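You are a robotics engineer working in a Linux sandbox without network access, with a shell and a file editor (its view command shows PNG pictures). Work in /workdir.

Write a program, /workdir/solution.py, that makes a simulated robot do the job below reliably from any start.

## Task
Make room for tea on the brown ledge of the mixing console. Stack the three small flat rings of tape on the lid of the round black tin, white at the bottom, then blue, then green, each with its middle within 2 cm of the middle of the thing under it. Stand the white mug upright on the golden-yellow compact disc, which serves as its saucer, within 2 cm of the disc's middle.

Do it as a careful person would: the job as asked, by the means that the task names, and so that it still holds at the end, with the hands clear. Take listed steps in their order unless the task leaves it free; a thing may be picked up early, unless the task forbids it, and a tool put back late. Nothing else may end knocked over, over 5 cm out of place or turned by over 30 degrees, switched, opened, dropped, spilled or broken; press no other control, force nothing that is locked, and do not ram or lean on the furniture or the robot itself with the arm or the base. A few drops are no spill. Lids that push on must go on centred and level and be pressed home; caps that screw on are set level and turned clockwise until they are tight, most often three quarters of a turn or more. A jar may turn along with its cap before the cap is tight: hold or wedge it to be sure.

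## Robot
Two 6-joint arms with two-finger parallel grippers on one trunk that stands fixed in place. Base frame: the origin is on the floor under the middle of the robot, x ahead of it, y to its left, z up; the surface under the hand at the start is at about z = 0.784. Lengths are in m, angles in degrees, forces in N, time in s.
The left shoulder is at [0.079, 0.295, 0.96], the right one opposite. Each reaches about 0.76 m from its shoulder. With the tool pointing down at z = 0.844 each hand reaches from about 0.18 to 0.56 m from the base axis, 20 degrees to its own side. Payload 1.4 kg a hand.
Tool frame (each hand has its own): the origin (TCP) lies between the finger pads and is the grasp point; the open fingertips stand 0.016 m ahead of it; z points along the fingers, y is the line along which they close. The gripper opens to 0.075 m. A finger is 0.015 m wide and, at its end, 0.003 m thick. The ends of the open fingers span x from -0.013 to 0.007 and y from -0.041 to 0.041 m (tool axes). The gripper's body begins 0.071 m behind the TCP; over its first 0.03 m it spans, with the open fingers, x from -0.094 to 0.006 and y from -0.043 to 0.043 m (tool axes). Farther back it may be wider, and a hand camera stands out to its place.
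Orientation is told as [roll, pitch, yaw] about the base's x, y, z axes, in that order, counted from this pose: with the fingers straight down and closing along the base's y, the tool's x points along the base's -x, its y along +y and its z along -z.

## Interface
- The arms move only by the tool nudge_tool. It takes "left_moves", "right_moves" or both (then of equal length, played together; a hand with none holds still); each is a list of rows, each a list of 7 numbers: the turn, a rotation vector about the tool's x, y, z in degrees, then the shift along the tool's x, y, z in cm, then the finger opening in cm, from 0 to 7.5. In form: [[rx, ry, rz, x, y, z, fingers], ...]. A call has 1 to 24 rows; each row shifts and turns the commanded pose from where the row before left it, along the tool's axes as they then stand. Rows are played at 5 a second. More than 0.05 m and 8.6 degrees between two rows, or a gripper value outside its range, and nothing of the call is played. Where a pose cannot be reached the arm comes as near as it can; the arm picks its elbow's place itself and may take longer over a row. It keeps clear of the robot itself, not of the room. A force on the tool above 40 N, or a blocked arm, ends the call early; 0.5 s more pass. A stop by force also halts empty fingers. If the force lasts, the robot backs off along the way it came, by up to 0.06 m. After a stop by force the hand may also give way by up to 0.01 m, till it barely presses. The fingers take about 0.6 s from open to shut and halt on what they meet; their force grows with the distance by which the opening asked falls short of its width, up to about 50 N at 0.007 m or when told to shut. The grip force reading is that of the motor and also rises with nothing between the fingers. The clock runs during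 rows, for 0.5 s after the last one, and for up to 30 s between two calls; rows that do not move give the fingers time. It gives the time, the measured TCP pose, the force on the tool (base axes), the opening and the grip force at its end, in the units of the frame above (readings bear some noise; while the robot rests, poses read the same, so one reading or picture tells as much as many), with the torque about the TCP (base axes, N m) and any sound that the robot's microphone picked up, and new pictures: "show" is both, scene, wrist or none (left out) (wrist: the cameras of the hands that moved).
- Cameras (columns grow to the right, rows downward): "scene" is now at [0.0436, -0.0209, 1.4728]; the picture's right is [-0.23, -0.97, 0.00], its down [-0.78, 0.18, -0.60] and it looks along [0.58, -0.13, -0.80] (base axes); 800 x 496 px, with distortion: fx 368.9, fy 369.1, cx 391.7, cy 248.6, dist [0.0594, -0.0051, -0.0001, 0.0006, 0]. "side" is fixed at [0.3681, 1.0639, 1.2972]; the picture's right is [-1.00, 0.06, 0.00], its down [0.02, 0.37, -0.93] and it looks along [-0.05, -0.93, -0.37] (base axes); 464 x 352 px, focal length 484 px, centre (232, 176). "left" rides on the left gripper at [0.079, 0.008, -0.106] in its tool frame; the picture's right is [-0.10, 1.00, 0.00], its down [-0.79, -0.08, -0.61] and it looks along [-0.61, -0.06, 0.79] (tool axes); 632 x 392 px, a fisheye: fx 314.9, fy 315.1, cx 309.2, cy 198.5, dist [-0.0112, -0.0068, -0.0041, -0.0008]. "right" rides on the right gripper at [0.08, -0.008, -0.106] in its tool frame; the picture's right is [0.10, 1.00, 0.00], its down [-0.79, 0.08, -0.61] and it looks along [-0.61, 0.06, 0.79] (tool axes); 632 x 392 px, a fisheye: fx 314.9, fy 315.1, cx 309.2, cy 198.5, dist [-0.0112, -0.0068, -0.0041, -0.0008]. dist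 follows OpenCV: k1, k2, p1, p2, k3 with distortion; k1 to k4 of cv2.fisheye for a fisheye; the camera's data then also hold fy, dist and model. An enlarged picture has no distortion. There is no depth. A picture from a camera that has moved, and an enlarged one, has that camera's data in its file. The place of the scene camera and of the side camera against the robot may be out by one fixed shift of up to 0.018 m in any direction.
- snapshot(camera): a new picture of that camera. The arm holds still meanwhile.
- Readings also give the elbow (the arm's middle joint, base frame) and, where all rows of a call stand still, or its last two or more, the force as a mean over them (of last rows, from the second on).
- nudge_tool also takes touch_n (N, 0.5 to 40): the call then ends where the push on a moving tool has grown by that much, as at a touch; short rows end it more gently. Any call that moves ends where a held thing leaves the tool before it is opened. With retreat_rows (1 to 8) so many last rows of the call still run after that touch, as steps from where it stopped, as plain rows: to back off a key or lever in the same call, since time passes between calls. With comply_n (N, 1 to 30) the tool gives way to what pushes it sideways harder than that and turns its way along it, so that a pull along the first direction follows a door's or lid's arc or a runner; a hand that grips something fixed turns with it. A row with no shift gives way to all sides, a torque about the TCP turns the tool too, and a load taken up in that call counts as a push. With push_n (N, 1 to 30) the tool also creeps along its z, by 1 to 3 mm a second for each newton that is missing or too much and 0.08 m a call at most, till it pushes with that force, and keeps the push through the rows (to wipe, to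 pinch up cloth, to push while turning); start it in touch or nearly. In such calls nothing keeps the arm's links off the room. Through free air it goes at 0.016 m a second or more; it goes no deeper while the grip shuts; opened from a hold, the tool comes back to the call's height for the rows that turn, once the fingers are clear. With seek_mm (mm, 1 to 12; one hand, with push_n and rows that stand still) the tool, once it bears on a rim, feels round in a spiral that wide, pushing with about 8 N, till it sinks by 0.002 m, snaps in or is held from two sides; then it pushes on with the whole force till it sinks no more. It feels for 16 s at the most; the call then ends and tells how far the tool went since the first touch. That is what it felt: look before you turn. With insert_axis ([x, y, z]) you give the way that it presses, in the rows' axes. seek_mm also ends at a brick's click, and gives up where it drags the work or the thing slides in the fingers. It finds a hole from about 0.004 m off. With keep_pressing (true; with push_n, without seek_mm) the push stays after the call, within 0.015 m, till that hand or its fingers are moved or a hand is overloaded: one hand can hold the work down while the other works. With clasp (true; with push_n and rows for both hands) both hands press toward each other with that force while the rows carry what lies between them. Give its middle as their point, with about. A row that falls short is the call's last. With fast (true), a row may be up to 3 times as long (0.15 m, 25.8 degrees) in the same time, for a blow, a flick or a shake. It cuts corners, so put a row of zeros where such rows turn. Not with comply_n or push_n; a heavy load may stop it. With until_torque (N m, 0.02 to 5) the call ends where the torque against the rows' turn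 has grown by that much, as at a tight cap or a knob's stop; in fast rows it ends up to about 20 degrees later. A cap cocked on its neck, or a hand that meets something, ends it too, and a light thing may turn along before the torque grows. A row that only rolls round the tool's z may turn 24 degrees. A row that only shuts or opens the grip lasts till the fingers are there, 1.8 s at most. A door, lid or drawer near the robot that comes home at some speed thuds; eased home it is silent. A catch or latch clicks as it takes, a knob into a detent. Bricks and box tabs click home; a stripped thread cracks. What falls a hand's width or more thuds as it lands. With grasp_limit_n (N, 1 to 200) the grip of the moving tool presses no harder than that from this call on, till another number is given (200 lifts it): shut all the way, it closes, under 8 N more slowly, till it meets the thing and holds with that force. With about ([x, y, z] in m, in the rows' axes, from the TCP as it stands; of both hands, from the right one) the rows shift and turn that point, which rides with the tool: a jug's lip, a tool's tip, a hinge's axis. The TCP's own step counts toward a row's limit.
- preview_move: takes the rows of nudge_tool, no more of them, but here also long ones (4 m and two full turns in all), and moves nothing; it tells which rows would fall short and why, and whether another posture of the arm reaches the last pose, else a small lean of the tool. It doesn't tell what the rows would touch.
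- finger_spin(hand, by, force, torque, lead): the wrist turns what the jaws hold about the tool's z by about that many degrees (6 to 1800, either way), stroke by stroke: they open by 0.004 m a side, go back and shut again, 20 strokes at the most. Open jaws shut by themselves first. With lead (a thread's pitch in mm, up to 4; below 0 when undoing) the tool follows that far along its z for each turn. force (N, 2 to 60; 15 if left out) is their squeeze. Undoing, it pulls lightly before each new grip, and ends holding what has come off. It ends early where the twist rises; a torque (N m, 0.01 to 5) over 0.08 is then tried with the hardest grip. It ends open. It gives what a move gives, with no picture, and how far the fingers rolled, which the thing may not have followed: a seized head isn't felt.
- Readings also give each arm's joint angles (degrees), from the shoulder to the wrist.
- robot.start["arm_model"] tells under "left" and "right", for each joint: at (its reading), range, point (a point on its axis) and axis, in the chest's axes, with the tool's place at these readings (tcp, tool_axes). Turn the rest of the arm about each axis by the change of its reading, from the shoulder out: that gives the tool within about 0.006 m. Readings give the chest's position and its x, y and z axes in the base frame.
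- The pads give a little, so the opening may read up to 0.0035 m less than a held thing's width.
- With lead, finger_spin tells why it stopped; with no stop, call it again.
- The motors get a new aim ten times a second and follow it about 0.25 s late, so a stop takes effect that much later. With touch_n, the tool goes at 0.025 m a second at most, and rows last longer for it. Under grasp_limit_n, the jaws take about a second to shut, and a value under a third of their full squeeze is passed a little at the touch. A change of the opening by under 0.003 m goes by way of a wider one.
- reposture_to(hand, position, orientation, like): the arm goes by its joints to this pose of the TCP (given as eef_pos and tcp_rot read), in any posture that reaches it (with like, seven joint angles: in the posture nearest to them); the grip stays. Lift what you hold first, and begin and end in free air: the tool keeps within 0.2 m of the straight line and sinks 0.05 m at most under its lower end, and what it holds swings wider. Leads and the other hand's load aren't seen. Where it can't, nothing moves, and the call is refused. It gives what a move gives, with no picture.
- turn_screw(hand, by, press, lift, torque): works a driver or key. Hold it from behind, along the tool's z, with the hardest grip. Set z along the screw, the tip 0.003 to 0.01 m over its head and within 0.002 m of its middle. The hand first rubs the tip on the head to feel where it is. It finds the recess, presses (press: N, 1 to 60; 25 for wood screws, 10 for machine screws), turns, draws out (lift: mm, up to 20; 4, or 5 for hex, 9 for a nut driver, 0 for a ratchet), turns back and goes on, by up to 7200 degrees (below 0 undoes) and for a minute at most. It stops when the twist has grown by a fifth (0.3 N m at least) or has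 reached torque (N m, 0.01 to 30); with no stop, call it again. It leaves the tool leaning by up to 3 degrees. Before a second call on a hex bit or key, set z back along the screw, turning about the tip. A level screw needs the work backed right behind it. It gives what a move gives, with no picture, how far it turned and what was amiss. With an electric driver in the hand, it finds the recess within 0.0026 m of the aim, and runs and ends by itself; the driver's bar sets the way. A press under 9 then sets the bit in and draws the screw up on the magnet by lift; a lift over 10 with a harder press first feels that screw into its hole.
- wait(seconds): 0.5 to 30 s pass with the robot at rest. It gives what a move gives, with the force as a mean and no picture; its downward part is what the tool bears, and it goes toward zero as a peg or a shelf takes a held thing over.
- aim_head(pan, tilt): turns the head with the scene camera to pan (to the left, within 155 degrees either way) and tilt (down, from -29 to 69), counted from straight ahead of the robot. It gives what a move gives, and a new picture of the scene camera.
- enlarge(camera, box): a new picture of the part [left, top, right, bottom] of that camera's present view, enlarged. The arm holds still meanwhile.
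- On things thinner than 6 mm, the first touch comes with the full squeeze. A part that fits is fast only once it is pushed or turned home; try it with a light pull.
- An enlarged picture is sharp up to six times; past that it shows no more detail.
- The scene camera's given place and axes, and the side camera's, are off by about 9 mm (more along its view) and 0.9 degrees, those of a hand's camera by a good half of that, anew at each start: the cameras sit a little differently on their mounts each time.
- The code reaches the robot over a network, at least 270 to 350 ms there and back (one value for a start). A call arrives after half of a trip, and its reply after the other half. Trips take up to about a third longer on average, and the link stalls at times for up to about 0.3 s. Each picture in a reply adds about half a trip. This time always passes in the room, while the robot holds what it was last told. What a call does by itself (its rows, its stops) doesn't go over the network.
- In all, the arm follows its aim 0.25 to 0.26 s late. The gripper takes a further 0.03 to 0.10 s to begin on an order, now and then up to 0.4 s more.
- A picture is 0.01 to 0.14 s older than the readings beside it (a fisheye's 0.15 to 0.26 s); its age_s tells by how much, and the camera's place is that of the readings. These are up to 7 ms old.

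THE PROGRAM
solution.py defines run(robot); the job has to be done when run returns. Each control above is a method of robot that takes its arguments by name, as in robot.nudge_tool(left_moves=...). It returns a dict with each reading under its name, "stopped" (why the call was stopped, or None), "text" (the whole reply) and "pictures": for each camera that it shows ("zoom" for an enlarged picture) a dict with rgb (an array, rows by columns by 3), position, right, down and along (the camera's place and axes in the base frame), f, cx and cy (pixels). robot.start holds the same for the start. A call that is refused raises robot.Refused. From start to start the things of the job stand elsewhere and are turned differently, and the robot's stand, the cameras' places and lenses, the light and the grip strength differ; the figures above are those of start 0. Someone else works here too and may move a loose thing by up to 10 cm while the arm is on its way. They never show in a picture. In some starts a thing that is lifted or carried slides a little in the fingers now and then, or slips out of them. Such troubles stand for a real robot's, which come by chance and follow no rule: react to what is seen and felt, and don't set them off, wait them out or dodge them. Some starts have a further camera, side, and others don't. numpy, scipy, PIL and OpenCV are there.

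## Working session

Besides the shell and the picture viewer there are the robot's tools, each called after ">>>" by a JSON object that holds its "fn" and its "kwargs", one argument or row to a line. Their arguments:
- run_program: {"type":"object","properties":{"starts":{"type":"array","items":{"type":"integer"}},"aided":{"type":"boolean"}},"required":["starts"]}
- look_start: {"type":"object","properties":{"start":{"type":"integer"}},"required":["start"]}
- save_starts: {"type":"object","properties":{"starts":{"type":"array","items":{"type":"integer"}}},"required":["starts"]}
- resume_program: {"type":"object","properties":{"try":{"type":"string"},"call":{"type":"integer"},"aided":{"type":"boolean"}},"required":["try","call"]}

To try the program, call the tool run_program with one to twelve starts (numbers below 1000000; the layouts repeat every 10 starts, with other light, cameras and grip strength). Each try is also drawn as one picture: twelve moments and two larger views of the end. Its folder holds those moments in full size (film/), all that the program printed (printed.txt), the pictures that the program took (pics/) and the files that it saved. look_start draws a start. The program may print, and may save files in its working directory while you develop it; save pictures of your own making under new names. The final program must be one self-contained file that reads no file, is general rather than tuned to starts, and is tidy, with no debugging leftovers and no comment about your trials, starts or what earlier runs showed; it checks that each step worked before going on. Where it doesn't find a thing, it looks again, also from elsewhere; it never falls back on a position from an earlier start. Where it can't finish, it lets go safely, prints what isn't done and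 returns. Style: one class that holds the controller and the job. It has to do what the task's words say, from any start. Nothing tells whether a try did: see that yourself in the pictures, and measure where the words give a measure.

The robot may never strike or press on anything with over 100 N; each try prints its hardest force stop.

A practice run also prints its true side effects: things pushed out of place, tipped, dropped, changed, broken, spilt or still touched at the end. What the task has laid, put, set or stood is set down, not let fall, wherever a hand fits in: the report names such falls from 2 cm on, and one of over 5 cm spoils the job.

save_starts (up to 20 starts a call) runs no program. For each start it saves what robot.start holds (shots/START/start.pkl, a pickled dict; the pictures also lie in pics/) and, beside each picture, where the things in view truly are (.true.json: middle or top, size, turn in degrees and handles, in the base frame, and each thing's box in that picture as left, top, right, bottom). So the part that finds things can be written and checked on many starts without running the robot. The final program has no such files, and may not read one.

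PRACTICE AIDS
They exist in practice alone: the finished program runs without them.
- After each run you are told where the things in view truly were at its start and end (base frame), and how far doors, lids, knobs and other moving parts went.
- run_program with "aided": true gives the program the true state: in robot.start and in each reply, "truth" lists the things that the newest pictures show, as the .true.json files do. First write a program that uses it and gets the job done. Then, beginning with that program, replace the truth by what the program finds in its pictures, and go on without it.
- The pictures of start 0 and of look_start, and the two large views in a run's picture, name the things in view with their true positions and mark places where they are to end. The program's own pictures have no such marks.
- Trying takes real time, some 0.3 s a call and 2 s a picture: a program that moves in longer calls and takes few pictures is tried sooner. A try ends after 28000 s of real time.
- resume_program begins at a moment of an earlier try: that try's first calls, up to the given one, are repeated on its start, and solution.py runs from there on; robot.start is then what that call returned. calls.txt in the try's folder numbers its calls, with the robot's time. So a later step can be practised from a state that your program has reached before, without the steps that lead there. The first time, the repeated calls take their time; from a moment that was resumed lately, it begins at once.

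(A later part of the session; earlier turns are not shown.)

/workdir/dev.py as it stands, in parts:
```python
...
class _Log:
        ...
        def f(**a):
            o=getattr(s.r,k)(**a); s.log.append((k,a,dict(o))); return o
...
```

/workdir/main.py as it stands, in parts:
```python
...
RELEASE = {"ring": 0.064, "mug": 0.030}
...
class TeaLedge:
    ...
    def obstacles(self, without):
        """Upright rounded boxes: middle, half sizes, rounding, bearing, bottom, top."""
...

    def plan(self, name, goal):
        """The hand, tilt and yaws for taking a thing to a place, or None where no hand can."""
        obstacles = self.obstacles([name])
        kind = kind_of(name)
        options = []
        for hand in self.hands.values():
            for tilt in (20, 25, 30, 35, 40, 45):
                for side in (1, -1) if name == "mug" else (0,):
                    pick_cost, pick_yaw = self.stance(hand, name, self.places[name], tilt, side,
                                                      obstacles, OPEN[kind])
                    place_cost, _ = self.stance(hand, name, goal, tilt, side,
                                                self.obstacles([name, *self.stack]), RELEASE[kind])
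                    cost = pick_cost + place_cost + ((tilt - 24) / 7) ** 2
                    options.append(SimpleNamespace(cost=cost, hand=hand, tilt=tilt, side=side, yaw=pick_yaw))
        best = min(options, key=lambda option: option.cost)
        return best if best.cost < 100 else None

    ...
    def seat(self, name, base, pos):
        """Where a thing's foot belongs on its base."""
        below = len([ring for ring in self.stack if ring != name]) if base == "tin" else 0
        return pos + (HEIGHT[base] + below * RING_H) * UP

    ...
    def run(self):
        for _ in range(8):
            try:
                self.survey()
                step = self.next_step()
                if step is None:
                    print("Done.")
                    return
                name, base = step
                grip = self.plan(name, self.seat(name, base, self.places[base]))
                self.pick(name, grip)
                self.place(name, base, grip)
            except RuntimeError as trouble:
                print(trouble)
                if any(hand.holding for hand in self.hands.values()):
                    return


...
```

```bash
cd /workdir && cat dev.py t_scan.py kin.py cam.py mont.py tr.py; ls; ls runs
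```

```text
# ======== development wrapper (not part of the final program) ========
import pickle, traceback, time
np.set_printoptions(precision=4, suppress=True, linewidth=200)
class _Log:
    def __init__(s, r): s.r=r; s.start=r.start; s.Refused=r.Refused; s.log=[('start',{},dict(r.start))]
    def __getattr__(s, k):
        def f(**a):
            o=getattr(s.r,k)(**a); s.log.append((k,a,dict(o))); return o
        return f
def _trace(T, verbose=True):
    def wrap(n, fmt):
        f=getattr(T,n)
        def g(self,*a,**k):
            t=time.process_time()
            try: r=f(self,*a,**k)
            except RuntimeError as e:
                print('   #%d %s raised %s'%(len(self.robot.log)-1,n,e)); raise
            m=fmt(self,r,*a,**k)
            if m: print('#%d t%.0f %s %s (%.1fs)'%(len(self.robot.log)-1,self.readings['clock'],n,m,time.process_time()-t))
            return r
        setattr(T,n,g)
    mm=lambda v:np.round(np.asarray(v)*1000,1)
    def truth(self):
        for k,a,o in self.robot.log[::-1]:
            if o.get('truth'): return o['truth']
    def st(self,h):
        R=self.readings; s=h.side
        return 'tip %s F %s op %.4f %.0fN'%(mm(self.pose(h)[0]),R[s+'_ft_force'],R[s+'_opening'],R[s+'_grasp_force'])
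    wrap('survey',lambda s,r:'%s stack %s handle %s ledge %s %.0f'%({k:mm(v).round().astype(int).tolist() for k,v in s.places.items()},s.stack,s.handle,mm(s.ledge.pos),bearing(s.ledge.rot[:,0])))
    wrap('plan',lambda s,r,n,g:'%s %s'%(n,r and 'cost %.1f %s tilt %d yaw %.0f side %d'%(r.cost,r.hand.side,r.tilt,r.yaw,r.side)))
    wrap('find_mount',lambda s,r,*a:'%s %s'%(mm(r[0]),np.degrees(turn_of(r[1])).round(1)))
    def fs(s,r,h,n,near,*a,**k):
        if r is None: return '%s NONE'%n
        tip,rot=s.pose(h); f=heading(bearing(-rot[:,0])); d=r-tip; F=s._fit
        return '%s moved %s rel(f,l,z) %s level %s q %.2f seen %.2f'%(n,mm(r-near),mm([d@f,d@np.cross(UP,f),d[2]]),np.degrees(turn_of(h.level))[:2].round(1),F.quality,F.seen)
    def ff(s,r,*a,**k):
        if r is not None: s._fit=r
    wrap('find',ff); wrap('sight',fs)
    wrap('lower',lambda s,r,h,tip,*a,**k:'err %s %s'%(mm(s.pose(h)[0]-tip),st(s,h)))
    wrap('set_fingers',lambda s,r,h,*a,**k:st(s,h))
    wrap('rise',lambda s,r,h,*a,**k:st(s,h))
    wrap('play',lambda s,r,h,*a,**k:r and 'changed by as much' not in r and 'STOP '+r)
_trace(TeaLedge)
def run(robot):
    r=_Log(robot)
    try: TeaLedge(r).run()
    finally: pickle.dump(r.log,open('log.pkl','wb'))
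import main,pickle,time,numpy as np,cv2
from cam import load
np.set_printoptions(precision=3,suppress=True,linewidth=200)
class R: pass
for run,i,j in ((2,3,4),(3,3,4)):
    L=load(run);r=R();r.start=L[0][2];T=main.TeaLedge(r)
    t=time.time();T.ledge=T.find_ledge(T.new_view(L[i][2]['pictures']['scene']));print(T.ledge,time.time()-t)
    f={};t=time.time();T.scan(T.new_view(L[j][2]['pictures']['zoom']),f);print(f,T.handle,time.time()-t)
    T.places=f
    for n,b in (('white','tin'),('blue','tin'),('green','tin'),('mug','disc')):
        t=time.time();p=T.plan(n,T.seat(n,b,f[b]));print(n,p.cost,p.hand.side,p.tilt,p.yaw,p.side,time.time()-t)
import numpy as np, pickle
from scipy.spatial.transform import Rotation as Rot
from scipy.optimize import least_squares
R0=np.diag([-1.,1,-1])
def rpy(r): return Rot.from_euler('xyz',r,degrees=True).as_matrix()@R0
class Arm:
    def __init__(s,m,chest):
        s.at=np.array(m['at']);s.rng=np.array(m['range']);s.p=np.array(m['point'])+chest;s.a=np.array(m['axis']);s.tcp=np.array(m['tcp'])+chest;s.R=np.array(m['tool_axes']).T
    def fk(s,q):
        p=s.tcp.copy();R=s.R.copy()
        for i in (6,5,4,3,1,0):
            M=Rot.from_rotvec(s.a[i]/np.linalg.norm(s.a[i])*np.radians(q[i]-s.at[i])).as_matrix()
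            p=s.p[i]+M@(p-s.p[i]);R=M@R
        return p,R
    def ik(s,p,R,q0=None):
        idx=[0,1,3,4,5,6]
        q=(s.at if q0 is None else q0).copy()
        def f(x):
            q[idx]=x;pp,RR=s.fk(q)
            return np.r_[(pp-p)*1000,Rot.from_matrix(RR@R.T).as_rotvec()*200]
        r=least_squares(f,q[idx],bounds=(s.rng[idx,0],s.rng[idx,1]))
        q[idx]=r.x
        return q.copy(),np.linalg.norm(r.fun)
if __name__=='__main__':
    d=pickle.load(open('shots/0/start.pkl','rb'))
    A=Arm(d['arm_model']['left'],np.array(d['chest position']))
    np.set_printoptions(precision=1,suppress=True)
    for z in (0.80,0.86,0.93):
      for tilt in (0,10,20,30):
        out=[]
        for r in np.arange(0.2,0.72,0.01):
            q,e=A.ik(np.array([0.06+r,0.3,z]),rpy([0,-tilt,0]))
            if e<0.5: out.append((r,q))
        print(z,tilt,'%.2f'%out[0][0],out[0][1],'%.2f'%out[-1][0],out[-1][1])
    P={}
    for s in range(10):
        from tr import truth
        for t in truth(s):
            if 'size' in t and t['name'] not in('trackpad','volume controller'):
                c=np.array(t['centre'][:2]); print(s,t['name'][-5:],c*100,'L %.2f R %.2f'%(np.hypot(*(c-[.06,.3])),np.hypot(*(c-[.06,-.3]))),end=' | ')
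        print()
import numpy as np, pickle, cv2
from scipy.spatial.transform import Rotation as Rot
from kin import rpy
np.set_printoptions(precision=4,suppress=True,linewidth=200)
def project(p,P):
    P=np.asarray(P,float)
    c=(P-p['position'])@np.array([p['right'],p['down'],p['along']]).T
    x,y,z=c[...,0],c[...,1],c[...,2]
    m=p.get('model')
    if m=='fisheye':
        r=np.hypot(x,y)+1e-12;t=np.arctan2(r,z);k=p['dist'];t2=t*t
        d=t*(1+t2*(k[0]+t2*(k[1]+t2*(k[2]+t2*k[3]))))
        u,v=x/r*d,y/r*d
    else:
        u,v=x/z,y/z
        if m=='radial':
            k1,k2,p1,p2,k3=p['dist'];r2=u*u+v*v;g=1+r2*(k1+r2*(k2+r2*k3))
            u,v=u*g+2*p1*u*v+p2*(r2+2*u*u),v*g+p1*(r2+2*v*v)+2*p2*u*v
    return np.stack([p['cx']+p['f']*u,p['cy']+p.get('fy',p['f'])*v],-1)
def ray(p,uv):
    from scipy.optimize import least_squares
    A=np.array([p['right'],p['down'],p['along']])
    r=least_squares(lambda a:project(p,p['position']+np.r_[a,1]@A)-uv,[0,0.])
    d=np.r_[r.x,1]@A
    return d/np.linalg.norm(d)
def onplane(p,uv,z):
    d=ray(p,uv);return p['position']+d*(z-p['position'][2])/d[2]
def load(run): 
    import glob
    return pickle.load(open(glob.glob(f'runs/{run:03d}_*/log.pkl')[0],'rb'))
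def bgr(p): return np.ascontiguousarray(p['rgb'][...,::-1])
import sys,numpy as np,cv2
def mont(ims,cols=2,gam=0.7,scale=1):
    ims=[cv2.resize(i,None,fx=scale,fy=scale,interpolation=cv2.INTER_AREA if scale<1 else cv2.INTER_CUBIC) if scale!=1 else i for i in ims]
    H=max(i.shape[0] for i in ims);W=max(i.shape[1] for i in ims)
    M=np.zeros(((len(ims)+cols-1)//cols*H,cols*W,3),np.uint8)
    for k,i in enumerate(ims): M[k//cols*H:k//cols*H+i.shape[0],k%cols*W:k%cols*W+i.shape[1]]=i
    return (255*(M/255.)**gam).astype(np.uint8)
if __name__=='__main__':
    cols=int(sys.argv[1]);scale=float(sys.argv[2])
    cv2.imwrite('pics/m.png',mont([cv2.imread(f) for f in sys.argv[3:]],cols,scale=scale))
import json,glob,pickle,sys
def truth(s):
    out={}
    for f in glob.glob(f'shots/{s}/pics/*.true.json'):
        for t in json.load(open(f))['things']:
            out[(t['name'],tuple(t['centre']))]=t
    return list(out.values())
if __name__=='__main__':
  for s in range(20):
    d=pickle.load(open(f'shots/{s}/start.pkl','rb'))
    print('---',s,list(d['pictures']),d['left_eef_pos'],d['right_eef_pos'],d['head pan, tilt'],d['chest position'])
    for t in sorted(truth(s),key=lambda t:t['name']):
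        if 'size' in t: print('   ',t['name'],t['centre'],t['size'],t['yaw'],t['foot_top_z'],t.get('handles',''))
cal1.py
cal2.py
cal3.py
cal4.py
cam.py
dev.py
e1.py
e2.py
explib.py
fit0.py
kin.py
main.py
mont.py
pics
runs
shots
solution.py
start0
t_scan.py
tr.py
002_start0
003_start10
```

```bash
cd /workdir && sed -n 320,490p main.py
```

```text
        return view.focal[0] / np.linalg.norm(points.reshape(-1, 3).mean(0) - view.pos)

    def directions(self, view, points, tangents):
        pixels = self.project(view, points)
        along = self.project(view, points + 1e-4 * tangents) - pixels
        return pixels, along / (np.linalg.norm(along, axis=-1, keepdims=True) + 1e-12)

    def edge_scores(self, view, points, tangents, blur):
        """For each outline point, how clearly an edge runs along it: up to 1, and 0 where hidden."""
        sigma = round(max(0.8, blur * self.pixels_per_metre(view, points)), 1)
        if sigma not in view.tensors:
            smooth = cv2.GaussianBlur(view.image, (0, 0), sigma)
            gx, gy = (cv2.Sobel(smooth, -1, *order, scale=sigma / 8) for order in ((1, 0), (0, 1)))
            view.tensors[sigma] = np.dstack([(a * b).sum(2) for a, b in ((gx, gx), (gx, gy), (gy, gy))])
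        pixels, along = self.directions(view, points, tangents)
        tensor, seen = self.lookup(view, view.tensors[sigma], pixels)
        (xx, xy, yy), (tx, ty) = np.moveaxis(tensor, -1, 0), np.moveaxis(along, -1, 0)
        lengthwise = np.sqrt(np.abs(tx * tx * xx + 2 * tx * ty * xy + ty * ty * yy))
        crosswise = np.sqrt(np.abs(xx + yy - lengthwise ** 2))
        return seen * (crosswise - lengthwise) / (crosswise + lengthwise + 0.04)

    def nearest_edges(self, view, smooth, points, tangents, reach):
        """The edges beside outline points: their pixels, their normals and how clear they are."""
        pixels, along = self.directions(view, points, tangents)
        normals = np.c_[-along[:, 1], along[:, 0]]
        offsets = np.arange(-np.ceil(reach) - 1, np.ceil(reach) + 1.01, 0.5)
        lines = pixels[:, None] + offsets[:, None] * normals[:, None]
        profile = sum(cv2.remap(smooth, (lines + aside * along[:, None]).astype(np.float32), None,
                                cv2.INTER_LINEAR, borderMode=cv2.BORDER_REPLICATE)
                      for aside in (-1.5, 0, 1.5)) / 3
        slope = np.linalg.norm(profile[:, 2:] - profile[:, :-2], axis=2)
        before, here, after = slope[:, :-2], slope[:, 1:-1], slope[:, 2:]
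        usable = (here >= after) & (here > before) & self.lookup(view, view.free, lines[:, 2:-2])[1]
        merit = usable * here / (here + 0.06) * np.exp(-0.5 * (offsets[2:-2] / reach) ** 2)
        best = np.arange(len(points)), merit.argmax(1)
        bend = before[best] - 2 * here[best] + after[best] - 1e-9
        offset = offsets[2:-2][best[1]] + 0.25 * np.clip((before[best] - after[best]) / bend, -1, 1)
        weight = here[best] / (here[best] + 0.04) * usable[best] * self.lookup(view, view.free, pixels)[1]
        return pixels + offset[:, None] * normals, normals, weight

    def refine(self, view, outline, start, shift_sigma, turn_sigma, reach):
        """Fit an outline's pose to the edges near it, held loosely to where it started."""
        scale = self.pixels_per_metre(view, start)
        smooth = cv2.GaussianBlur(view.image, (0, 0), max(0.7, 0.0002 * scale))
        prior = np.diag(1 / np.r_[np.ones(3) * shift_sigma, turn_sigma])
        noise = max(0.4, 0.0003 * scale)
        pos, rot = start.copy(), np.eye(3)
        for narrowing in (1, 1, 0.7, 0.7, 0.5, 0.5, 0.3, 0.3, 0.2):
            width = max(1.2, reach * narrowing * scale)
            points, tangents = (part @ rot.T for part in outline(rot.T @ (view.pos - pos)))
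            edges, normals, weight = self.nearest_edges(view, smooth, pos + points, tangents, width)
            for _ in range(3):
                pixels = self.project(view, pos + points)
                nudges = [*np.eye(3), *(np.cross(axis, points) for axis in np.eye(3))]
                jacobian = np.column_stack([((self.project(view, pos + points + 1e-5 * nudge) - pixels)
                                             * normals).sum(1) / 1e-5 for nudge in nudges])
                miss = ((edges - pixels) * normals).sum(1)
                trust = weight / noise / np.sqrt(1 + (2.5 * miss / width) ** 2) * 0.5
                change = np.linalg.lstsq(np.vstack([trust[:, None] * jacobian, prior]),
                                         np.r_[trust * miss, -prior @ np.r_[pos - start, turn_of(rot)]],
                                         rcond=None)[0]
                pos, rot, points = pos + change[:3], turn(change[3:]) @ rot, points @ turn(change[3:]).T
        points, tangents = (part @ rot.T for part in outline(rot.T @ (view.pos - pos)))
        seen = self.lookup(view, view.free, self.project(view, pos + points))[1]
        quality = self.edge_scores(view, pos + points, tangents, 0.0004).sum() / max(seen.sum(), 1)
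        return SimpleNamespace(pos=pos, rot=rot, quality=quality, seen=seen.mean())

    # ---------------------------------------------------------- finding things

    @staticmethod
    def outline(name, eye, count=48):
        """The edges of a thing that show from an eye, given from the middle of its foot."""
        radius, height = RADIUS[name], HEIGHT[name]
        parts = [circle(radius, height, count)]
        if name != "disc":
            foot, tangents = circle(radius - 0.0005 * (name == "mug"), 0.003 * (name == "mug"), count)
            near = foot[:, :2] @ eye[:2] > radius ** 2
            parts.append((foot[near], tangents[near]))
        if name in RINGS:
            floor, tangents = circle(RING_HOLE_R, 0, count // 2)
            through = np.hypot(*(floor + (eye - floor) * height / eye[2])[:, :2].T) < RING_HOLE_R - 0.0015
            parts += [circle(RING_HOLE_R, height, count // 2), (floor[through], tangents[through])]
        elif name == "disc":
            parts.append(circle(0.018, height, count // 4))
        else:
            spread = np.degrees(np.arccos(min(1.0, radius / np.hypot(*eye[:2]))))
            for side in (spread, -spread):
                edge = radius * heading(bearing(eye) + side)
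                parts.append(polyline([edge + 0.1 * height * UP, edge + 0.9 * height * UP],
                                      [int(count * height * 3) + 1]))
            if name == "mug":
                parts.append(circle(radius - MUG_WALL, height, count // 2))
        return joined(parts)

    def colours(self, view, name, fit):
        """The logarithm of a thing's colour, and of the colour beside it."""
        radius, height = RADIUS[name], HEIGHT[name]
        eye = fit.rot.T @ (view.pos - fit.pos)
        rim = circle(radius, 0, 32)[0]
        near = rim @ eye > 0
        if name in ("tin", "mug"):
            own = np.vstack([rim[rim @ eye > 0.4 * radius * np.hypot(*eye[:2])] + share * height * UP
                             for share in (0.3, 0.5, 0.7)])
        else:
            own = rim * 0.75 + height * UP
        beside = rim * (1 + 0.008 / radius) + np.outer(~near, height * UP)
        smooth = cv2.blur(view.image, (3, 3))
        medians = []
        for points in (own, beside[near] if name == "tin" else beside):
            values, seen = self.lookup(view, smooth, self.project(view, fit.pos + points @ fit.rot.T))
            medians.append(np.median(values[seen], 0) if seen.any() else np.full(3, np.nan))
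        return medians

    def looks_like(self, view, name, fit):
        own, beside = self.colours(view, name, fit)
        red, green, blue = own - beside
        is_green = own[1] - max(own[0], own[2]) > 0.06 and green - red > 0.15
        is_blue = own[2] - own[0] > 0.15 and own[2] > own[1] and blue - red > 0.4
        return {"green": is_green, "blue": is_blue,
                "white": green > -0.15 and blue - red > -0.2 and not is_green and not is_blue,
                "mug": green > -0.5 and blue - red > -0.25, "tin": red < -0.2,
                "disc": own[1] - own[2] > 0.2 and green - blue > 0.1}[name]

    def candidates(self, view, name, middle, half, heights):
        """The places within a rectangle where a thing's outline matches the picture best."""
        step = 0.002 if name in RINGS else 0.003
        xs, ys = (np.arange(-size, size + step / 2, step) for size in np.ones(2) * half)
        grid = middle + np.stack(np.meshgrid(xs, ys, heights, indexing="ij"), -1)
        eye = view.pos - middle
        points, tangents = self.outline(name, np.array([max(np.hypot(*eye[:2]), 0.07), 0, eye[2]]), 20)
        scores = []
        for places in np.array_split(grid.reshape(-1, 3), 1 + grid.size // 12000):
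            toward = np.arctan2(*(view.pos - places)[:, 1::-1].T)
            facing = Rotation.from_euler("z", toward).as_matrix().transpose(0, 2, 1)
            scores.append(self.edge_scores(view, places[:, None] + points @ facing, tangents @ facing,
                                           0.65 * step).mean(1))
        scores = np.concatenate(scores).reshape(grid.shape[:3])
        peaks = (scores == maximum_filter(scores, (5, 5, 1))) & (scores > 0.1)
        return grid[peaks][np.argsort(-scores[peaks])]

    def find(self, view, name, middle, half, heights=(0.0,), lean=0.08, tries=5, starts=None):
        """The pose of a thing near a place, or None where the picture does not show it there."""
        if starts is None:
            starts = self.candidates(view, name, middle, half, heights)
        best = None
        for start in starts[:tries]:
            fit = self.refine(view, lambda eye: self.outline(name, eye), start, 0.012,
                              (lean, lean, 1e-4), 0.003)
            if (fit.seen > 0.3 and fit.quality > (best.quality if best else 0.25)
                    and self.looks_like(view, name, fit)):
                best = fit
        return best

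    def find_ledge(self, view):
        corners = np.array([(-1, -1, 0), (1, -1, 0), (1, 1, 0), (-1, 1, 0), (-1, -1, 0)]) * [*LEDGE_HALF, 0]
        points, tangents = polyline(corners, (20, 30, 20, 30))
        grid = np.stack(np.meshgrid(np.arange(0.3, 0.6, 0.004), np.arange(-0.22, 0.22, 0.004), [LEDGE_Z]), -1)
        grid = grid.reshape(-1, 3)
        redness = cv2.blur(2 * view.image[..., 0] - view.image[..., 2], (7, 7))
        outward = np.cross(tangents, UP) * 0.012
        best_score, best = 0.15, None
        for yaw in np.radians(np.arange(-8, 8.1, 2)):
            rot = turn(yaw * UP)
            outlines = grid[:, None] + points @ rot.T
            inner, outer = (self.lookup(view, redness, self.project(view, outlines + side * outward @ rot.T))[0]
                            for side in (-1, 1))
            scores = (self.edge_scores(view, outlines, tangents @ rot.T, 0.004)
                      + np.clip(inner - outer, -0.3, 0.3)).mean(1)
            if scores.max() > best_score:
                best_score, best = scores.max(), SimpleNamespace(pos=grid[scores.argmax()], rot=rot)
        return best
```

View /workdir/start0/pics/000_scene.png

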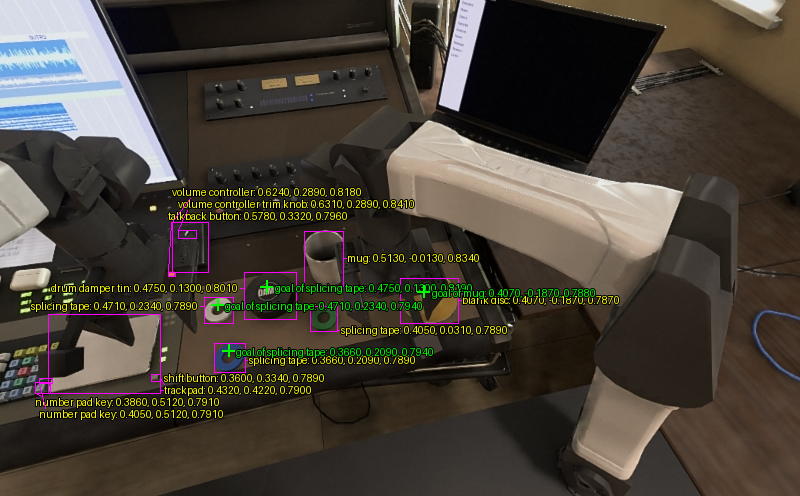

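```bash
cd /workdir && python3 - <<'E'
s=open('main.py').read()
s=s.replace('''    def plan(self, name, goal):
        """The hand, tilt and yaws for taking a thing to a place, or None where no hand can."""
''','''    def plan(self, name, base):
        """The hand, tilt and yaws for taking a thing to a place, or None where no hand can."""
        goal = self.seat(name, base, self.places[base])
''')
s=s.replace("self.obstacles([name, *self.stack]), RELEASE[kind])","self.obstacles([name, base, *self.stack]), RELEASE[kind])")
s=s.replace("grip = self.plan(name, self.seat(name, base, self.places[base]))","grip = self.plan(name, base)")
open('main.py','w').write(s)
s=open('t_scan.py').read().replace("T.plan(n,T.seat(n,b,f[b]))","T.plan(n,b)")
open('t_scan.py','w').write(s)
E
python3 t_scan.py; cat main.py dev.py > solution.py
```

```text
namespace(pos=array([0.44 , 0.012, 0.786]), rot=array([[1., 0., 0.],
       [0., 1., 0.],
       [0., 0., 1.]])) 3.690077781677246
{'mug': array([0.513, 0.007, 0.786]), 'tin': array([0.473, 0.133, 0.786]), 'disc': array([ 0.404, -0.188,  0.786]), 'white': array([0.469, 0.239, 0.786]), 'blue': array([0.363, 0.214, 0.786]), 'green': array([0.402, 0.033, 0.786])} -95.0 2.6879777908325195
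white 0.3490696816285686 left 25 -8.551750960727485 0 0.4741251468658447
blue 0.5827929312903466 left 25 -5.849756147058139 0 0.5430898666381836
green 0.4989684622050896 left 25 -17.930111840568316 0 0.6578941345214844
mug 0.7365730531070133 right 30 34.14574195965311 1 0.9671547412872314
namespace(pos=array([0.448, 0.004, 0.786]), rot=array([[1., 0., 0.],
       [0., 1., 0.],
       [0., 0., 1.]])) 3.195408344268799
{'mug': array([ 0.522, -0.007,  0.786]), 'tin': array([0.483, 0.119, 0.786]), 'disc': array([ 0.41 , -0.199,  0.786]), 'white': array([0.48 , 0.223, 0.786]), 'blue': array([0.374, 0.199, 0.786]), 'green': array([0.411, 0.021, 0.786])} -90.0 1.73457670211792
white 0.6385551669762611 left 25 -10.453229594192363 0 0.32626938819885254
blue 0.3308770100503264 left 25 -7.8022516472300225 0 0.3813810348510742
green 0.4910029415086363 left 25 -18.486402369751843 0 0.4414968490600586
mug 0.7359609927671162 right 30 32.44312294792724 1 0.5952315330505371
```

>>> {"fn": "run_program", "kwargs": {
  "starts": [0],
  "aided": true
}}

```text
start 0: the program crashed; ended at 158 s after 76 calls; force stops 0; side effects: none; picture: runs/004_start0/film.png
truly, at the start (base frame, m): splicing tape middle [0.471, 0.234, 0.789], turned -42.0 degrees; drum damper tin middle [0.475, 0.13, 0.801], turned -90.0 degrees; splicing tape middle [0.366, 0.209, 0.789], turned 131.0 degrees; splicing tape middle [0.405, 0.031, 0.789], turned -65.0 degrees; mug middle [0.513, -0.013, 0.834], turned -90.0 degrees; blank disc middle [0.407, -0.187, 0.787], turned 31.0 degrees; shift button middle [0.36, 0.334, 0.789], slid to -0.0 (shut 0.0, open 0.002); trackpad middle [0.432, 0.422, 0.79], turned -91.0 degrees; volume controller cut button middle [0.591, 0.289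, 0.828], slid to -0.0 (shut 0.0, open 0.002); talkback button middle [0.578, 0.332, 0.796], slid to -0.0 (shut 0.0, open 0.002); volume controller trim knob middle [0.631, 0.289, 0.841], turned to 162.0 degrees (shut 0.0, open 270.0); volume controller middle [0.624, 0.289, 0.818], turned -90.0 degrees; mono button middle [0.559, 0.39, 0.792], slid to -0.0 (shut 0.0, open 0.002); number pad key middle [0.386, 0.512, 0.791], slid to -0.0 (shut 0.0, open 0.002); number pad key middle [0.405, 0.512, 0.791], slid to -0.0 (shut 0.0, open 0.002); number pad key middle [0.424, 0.512, 0.791], slid to -0.0 (shut 0.0, open 0.002)
truly, at the end (base frame, m): splicing tape middle [0.476, 0.128, 0.819], turned -55.0 degrees; drum damper tin middle [0.474, 0.128, 0.801], turned -90.0 degrees; splicing tape middle [0.479, 0.126, 0.826], turned 126.0 degrees; splicing tape middle [0.405, 0.031, 0.789], turned -65.0 degrees; mug middle [0.513, -0.013, 0.834], turned -90.0 degrees; blank disc middle [0.407, -0.187, 0.787], turned 31.0 degrees; shift button middle [0.36, 0.334, 0.789], slid to -0.0 (shut 0.0, open 0.002); number pad key middle [0.386, 0.512, 0.791], slid to -0.0 (shut 0.0, open 0.002); number pad key middle [0.386, 0.53, 0.791], slid to -0.0 (shut 0.0, open 0.002); number pad key middle [0.405, 0.512, 0.791], slid to -0.0 (shut 0.0, open 0.002); number pad key middle [0.386, 0.549, 0.791], slid to -0.0 (shut 0.0, open 0.002); number pad key middle [0.405, 0.53, 0.791], slid to -0.0 (shut 0.0, open 0.002); trackpad middle [0.432, 0.422, 0.79], turned -91.0 degrees; number pad key middle [0.386, 0.568, 0.791], slid to -0.0 (shut 0.0, open 0.002); number pad key middle [0.405, 0.549, 0.791], slid to -0.0 (shut 0.0, open 0.002); number pad key middle [0.424, 0.512, 0.791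], slid to -0.0 (shut 0.0, open 0.002)
truly, parts that move: shift button slides from 0 (shut) to 2 (open) mm: -0 at the start, -0 to -0 on the way, -0 at the end; volume controller cut button slides from 0 (shut) to 2 (open) mm: -0 at the start, -0 to -0 on the way, -0 at the end; talkback button slides from 0 (shut) to 2 (open) mm: -0 at the start, -0 to -0 on the way, -0 at the end; volume controller trim knob turns from 0 (shut) to 270 (open) degrees: 162 at the start, 162 to 162 on the way, 162 at the end; mono button slides from 0 (shut) to 2 (open) mm: -0 at the start, -0 to -0 on the way, -0 at the end; number pad key slides from 0 (shut) to 2 (open) mm: -0 at the start, -0 to -0 on the way, -0 at the end; dim button slides from 0 (shut) to 2 (open) mm: -0 at the start, -0 to -0 on the way, -0 at the end; loop button slides from 0 (shut) to 2 (open) mm: -0 at the start, -0 to -0 on the way, -0 at the end
 1.2] q 0.74 seen 1.00 (0.1s)
#46 t100 set_fingers tip [440.1 244.5 789.9] F [1.8, -0.1, -0.5] op 0.0501 22N (0.0s)
#47 t102 rise tip [436.3 244.8 843.5] F [-0.9, 0.5, -3.6] op 0.0501 22N (0.0s)
#49 t104 sight tin moved [ 2.4 -7.8  1.2] rel(f,l,z) [  8.9  -7.5 -64.7] level [0.6 2.2] q 0.67 seen 0.83 (0.3s)
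#51 t107 sight tin moved [-0.1 -0.1  0.1] rel(f,l,z) [  4.4  -2.  -63.7] level [0.7 2.2] q 0.64 seen 0.84 (0.3s)
#55 t113 lower err [-0.6  1.8  4.3] tip [470.3 127.  828.6] F [3.3, -1.2, -0.8] op 0.0501 23N (0.0s)
#56 t113 sight tin moved [0.9 1.  0.5] rel(f,l,z) [  5.7  -0.1 -40.9] level [0.7 2.6] q 0.59 seen 0.79 (0.3s)
#57 t116 set_fingers tip [469.6 126.5 828.5] F [0.0, -0.9, -0.6] op 0.0642 0N (0.0s)
#58 t118 rise tip [466.6 128.1 850.4] F [-0.3, 0.0, -2.0] op 0.0642 0N (0.0s)
#62 t126 survey {'mug': [515, 8, 786], 'tin': [472, 132, 786], 'disc': [404, -188, 786], 'white': [555, -50, 786], 'blue': [478, 130, 823], 'green': [402, 34, 786]} stack ['blue'] handle -100.0 ledge [440.  12. 786.] 0 (2.9s)
#62 t126 plan blue cost 3.5 left tilt 25 yaw -22 side 0 (0.5s)
#64 t134 sight blue moved [ 2.3 -6.3  1.1] rel(f,l,z) [ 84.4  -6.6 -92.5] level [0.6 1.7] q 0.75 seen 1.00 (0.4s)
#66 t137 sight blue moved [-0.3 -1.5  2. ] rel(f,l,z) [  8.3  -2.  -35.4] level [0.5 1.5] q 0.76 seen 1.00 (0.1s)
#70 t144 lower err [-1.8  1.  10.1] tip [474.1 124.8 836.1] F [0.1, 0.5, 0.1] op 0.0681 0N (0.0s)
#71 t144 sight blue moved [0.2 0.6 0.2] rel(f,l,z) [ 6.   0.3 -9.9] level [0.4 1.4] q 0.76 seen 1.00 (0.2s)
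#72 t149 set_fingers tip [474.1 124.3 836.2] F [-0.1, -0.3, -0.5] op 0.0003 0N (0.0s)
the blue ring is not in the fingers
#76 t157 survey {'mug': [515, 8, 786], 'tin': [472, 132, 786], 'disc': [404, -188, 786], 'white': [555, -50, 786], 'blue': [482, 132, 816], 'green': [402, 34, 786]} stack ['blue'] handle -100.0 ledge [440.  12. 786.] 0 (2.4s)
#76 t157 plan blue None (0.4s)
Traceback (most recent call last):
  File "solution.py", line 826, in run
    try: TeaLedge(r).run()
         ~~~~~~~~~~~~~~~^^
  File "solution.py", line 769, in run
    self.pick(name, grip)
    ~~~~~~~~~^^^^^^^^^^^^
  File "solution.py", line 693, in pick
    hand, kind = grip.hand, kind_of(name)
                 ^^^^^^^^^
AttributeError: 'NoneType' object has no attribute 'hand'
```

```bash
cd /workdir && cat runs/004_start0/printed.txt | cut -c1-260; ls runs/004_start0/pics | head -80
```

```text
#5 t12 survey {'mug': [515, 8, 786], 'tin': [473, 133, 786], 'disc': [404, -188, 786], 'white': [469, 238, 786], 'blue': [363, 214, 786], 'green': [402, 34, 786]} stack [] handle -100.0 ledge [440.  12. 786.] 0 (5.0s)
#5 t12 plan white cost 0.4 left tilt 25 yaw -9 side 0 (0.3s)
#7 t22 find_mount [ 0.7 -1.3  8.3] [-0.1 -0.   0.1] (0.5s)
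#7 t22 sight white moved [ 2.4 -5.2  3.4] rel(f,l,z) [  82.8   -5.3 -119.4] level [-0.1  1.2] q 0.77 seen 1.00 (0.8s)
#9 t26 sight white moved [ 0.7 -1.4 -0.9] rel(f,l,z) [  8.4  -2.2 -32.7] level [-0.1  1.1] q 0.80 seen 1.00 (0.1s)
#12 t32 lower err [0.2 0.6 0. ] tip [468.3 233.2 788.5] F [-2.6, 0.8, 0.3] op 0.0681 0N (0.0s)
#13 t32 sight white moved [-0.3  0.  -0.1] rel(f,l,z) [ 3.7 -0.7 -0.1] level [-0.1  1.1] q 0.79 seen 1.00 (0.2s)
#14 t35 set_fingers tip [467.9 231.9 788.3] F [-0.3, 0.7, 0.9] op 0.0504 24N (0.0s)
#15 t37 rise tip [463.7 232.6 832.3] F [-3.4, 1.7, -2.8] op 0.0504 24N (0.0s)
#17 t39 sight tin moved [ 3.1 -7.7  0.8] rel(f,l,z) [ 13.3  -8.9 -54.2] level [0.6 2.3] q 0.65 seen 0.78 (0.3s)
#19 t42 sight tin moved [-0.6 -0.1  0.8] rel(f,l,z) [  4.5  -2.4 -52.6] level [0.6 2.2] q 0.64 seen 0.80 (0.3s)
#22 t48 lower err [ 1.5 -0.   1.9] tip [473.4 127.1 819.5] F [1.9, -0.8, 0.9] op 0.0504 24N (0.0s)
#23 t48 sight tin moved [0.8 0.2 0.3] rel(f,l,z) [  3.2  -0.1 -31.6] level [0.6 1.8] q 0.66 seen 0.88 (0.3s)
#24 t50 set_fingers tip [472.6 127.4 819.6] F [-0.6, 1.4, 0.1] op 0.0645 0N (0.0s)
#25 t52 rise tip [469.7 128.9 836.5] F [-0.7, 1.7, -4.2] op 0.0645 0N (0.0s)
#29 t61 survey {'mug': [515, 8, 786], 'tin': [472, 132, 786], 'disc': [404, -188, 786], 'white': [475, 132, 816], 'blue': [363, 214, 786], 'green': [402, 34, 786]} stack ['white'] handle -100.0 ledge [440.  12. 786.] 0 (2.7s)
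#29 t61 plan blue cost 0.6 left tilt 25 yaw -6 side 0 (0.4s)
#31 t68 sight blue moved [ 3.4 -6.2  2.7] rel(f,l,z) [  77.9   -4.7 -124. ] level [0.1 1.3] q 0.71 seen 1.00 (0.3s)
#33 t71 sight blue NONE (0.1s)
the blue ring is no longer where it was
#37 t80 survey {'mug': [515, 8, 786], 'tin': [472, 132, 786], 'disc': [404, -188, 786], 'white': [475, 132, 816], 'blue': [444, 250, 786], 'green': [402, 34, 786]} stack ['white'] handle -100.0 ledge [440.  12. 786.] 0 (3.0s)
#37 t80 plan blue cost 0.0 left tilt 25 yaw -7 side 0 (0.5s)
#39 t87 sight blue moved [ 2.7 -5.6  1.9] rel(f,l,z) [  81.1   -6.4 -126.5] level [-0.2  1.4] q 0.73 seen 1.00 (0.3s)
#41 t90 sight blue moved [ 0.7 -1.4  0.3] rel(f,l,z) [  8.3  -0.4 -32.9] level [-0.3  1.3] q 0.76 seen 1.00 (0.2s)
#44 t96 lower err [-3.9  0.9  1.6] tip [439.8 244.9 789.8] F [3.3, -1.4, -1.0] op 0.0684 0N (0.0s)
#45 t96 sight blue moved [-0.1  0.5 -0. ] rel(f,l,z) [ 7.9  0.  -1.6] level [-0.1  1.2] q 0.74 seen 1.00 (0.1s)
#46 t100 set_fingers tip [440.1 244.5 789.9] F [1.8, -0.1, -0.5] op 0.0501 22N (0.0s)
#47 t102 rise tip [436.3 244.8 843.5] F [-0.9, 0.5, -3.6] op 0.0501 22N (0.0s)
#49 t104 sight tin moved [ 2.4 -7.8  1.2] rel(f,l,z) [  8.9  -7.5 -64.7] level [0.6 2.2] q 0.67 seen 0.83 (0.3s)
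#51 t107 sight tin moved [-0.1 -0.1  0.1] rel(f,l,z) [  4.4  -2.  -63.7] level [0.7 2.2] q 0.64 seen 0.84 (0.3s)
#55 t113 lower err [-0.6  1.8  4.3] tip [470.3 127.  828.6] F [3.3, -1.2, -0.8] op 0.0501 23N (0.0s)
#56 t113 sight tin moved [0.9 1.  0.5] rel(f,l,z) [  5.7  -0.1 -40.9] level [0.7 2.6] q 0.59 seen 0.79 (0.3s)
#57 t116 set_fingers tip [469.6 126.5 828.5] F [0.0, -0.9, -0.6] op 0.0642 0N (0.0s)
#58 t118 rise tip [466.6 128.1 850.4] F [-0.3, 0.0, -2.0] op 0.0642 0N (0.0s)
#62 t126 survey {'mug': [515, 8, 786], 'tin': [472, 132, 786], 'disc': [404, -188, 786], 'white': [555, -50, 786], 'blue': [478, 130, 823], 'green': [402, 34, 786]} stack ['blue'] handle -100.0 ledge [440.  12. 786.] 0 (2.9s)
#62 t126 plan blue cost 3.5 left tilt 25 yaw -22 side 0 (0.5s)
#64 t134 sight blue moved [ 2.3 -6.3  1.1] rel(f,l,z) [ 84.4  -6.6 -92.5] level [0.6 1.7] q 0.75 seen 1.00 (0.4s)
#66 t137 sight blue moved [-0.3 -1.5  2. ] rel(f,l,z) [  8.3  -2.  -35.4] level [0.5 1.5] q 0.76 seen 1.00 (0.1s)
#70 t144 lower err [-1.8  1.  10.1] tip [474.1 124.8 836.1] F [0.1, 0.5, 0.1] op 0.0681 0N (0.0s)
#71 t144 sight blue moved [0.2 0.6 0.2] rel(f,l,z) [ 6.   0.3 -9.9] level [0.4 1.4] q 0.76 seen 1.00 (0.2s)
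#72 t149 set_fingers tip [474.1 124.3 836.2] F [-0.1, -0.3, -0.5] op 0.0003 0N (0.0s)
the blue ring is not in the fingers
#76 t157 survey {'mug': [515, 8, 786], 'tin': [472, 132, 786], 'disc': [404, -188, 786], 'white': [555, -50, 786], 'blue': [482, 132, 816], 'green': [402, 34, 786]} stack ['blue'] handle -100.0 ledge [440.  12. 786.] 0 (2.4s)
#76 t157 plan blue None (0.4s)
Traceback (most recent call last):
  File "solution.py", line 826, in run
    try: TeaLedge(r).run()
         ~~~~~~~~~~~~~~~^^
  File "solution.py", line 769, in run
    self.pick(name, grip)
    ~~~~~~~~~^^^^^^^^^^^^
  File "solution.py", line 693, in pick
    hand, kind = grip.hand, kind_of(name)
                 ^^^^^^^^^
AttributeError: 'NoneType' object has no attribute 'hand'
000_left.json
000_left.png
000_right.json
000_right.png
000_scene.json
000_scene.png
000_side.json
000_side.png
005_scene.json
005_scene.png
006_zoom.json
006_zoom.png
009_zoom.json
009_zoom.png
011_zoom.json
011_zoom.png
016_zoom.json
016_zoom.png
021_zoom.json
021_zoom.png
024_zoom.json
024_zoom.png
029_zoom.json
029_zoom.png
037_zoom.json
037_zoom.png
040_zoom.json
040_zoom.png
042_zoom.json
042_zoom.png
048_zoom.json
048_zoom.png
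051_zoom.json
051_zoom.png
053_zoom.json
053_zoom.png
058_zoom.json
058_zoom.png
063_zoom.json
063_zoom.png
066_zoom.json
066_zoom.png
072_zoom.json
072_zoom.png
080_zoom.json
080_zoom.png
083_zoom.json
083_zoom.png
085_zoom.json
085_zoom.png
091_zoom.json
091_zoom.png
097_zoom.json
097_zoom.png
```

View /workdir/runs/004_start0/film.png

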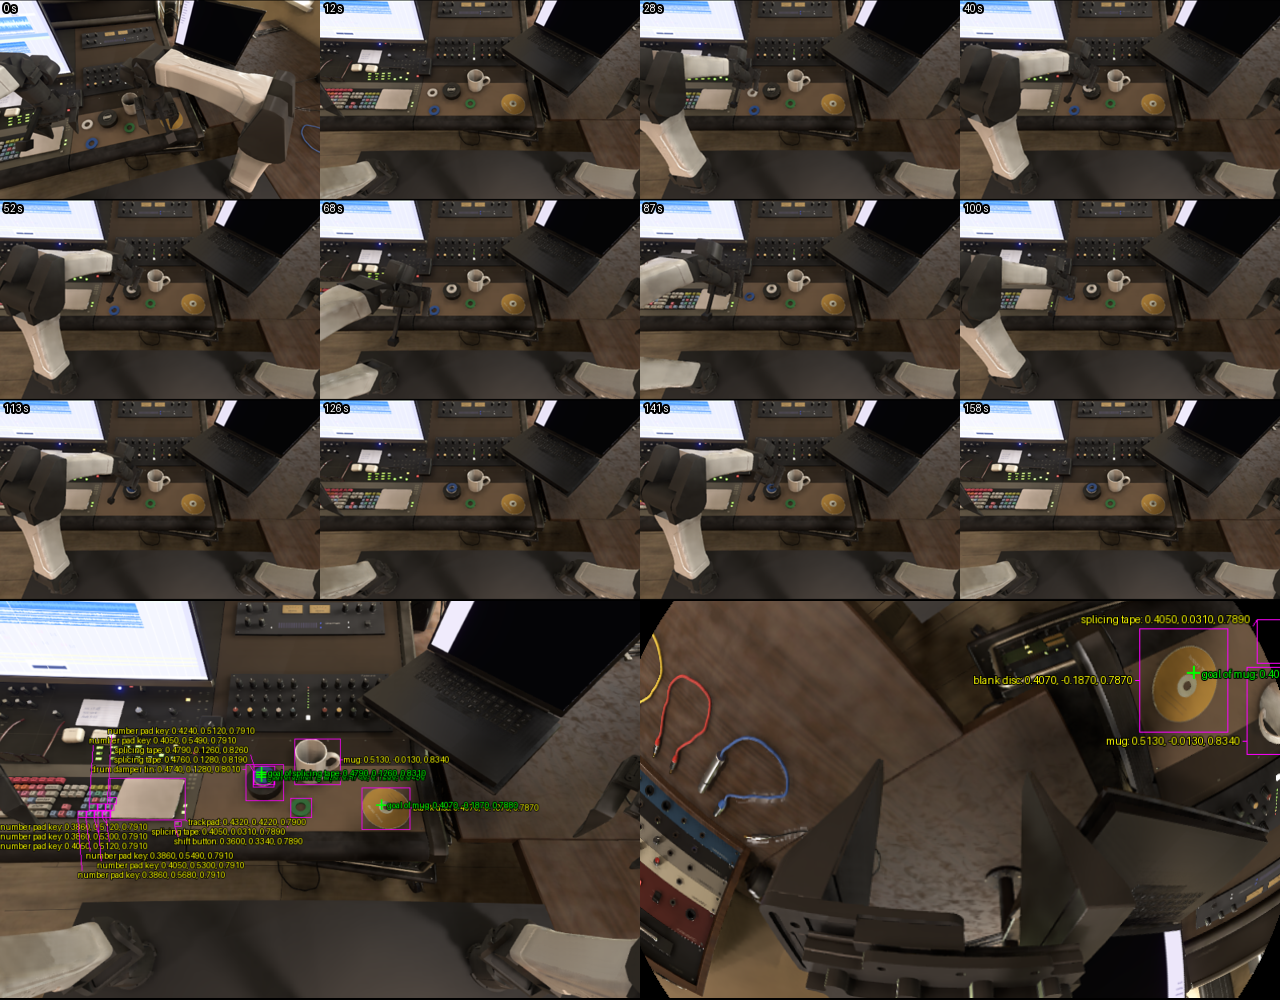

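```bash
cd /workdir && P=runs/004_start0/pics; python3 mont.py 4 0.55 $P/009_zoom.png $P/011_zoom.png $P/016_zoom.png $P/021_zoom.png $P/024_zoom.png $P/029_zoom.png $P/042_zoom.png $P/063_zoom.png $P/066_zoom.png $P/072_zoom.png $P/085_zoom.png $P/091_zoom.png; cp pics/m.png pics/m1.png; python3 mont.py 1 1.4 $P/006_zoom.png $P/080_zoom.png
```

```text
(no output)
```

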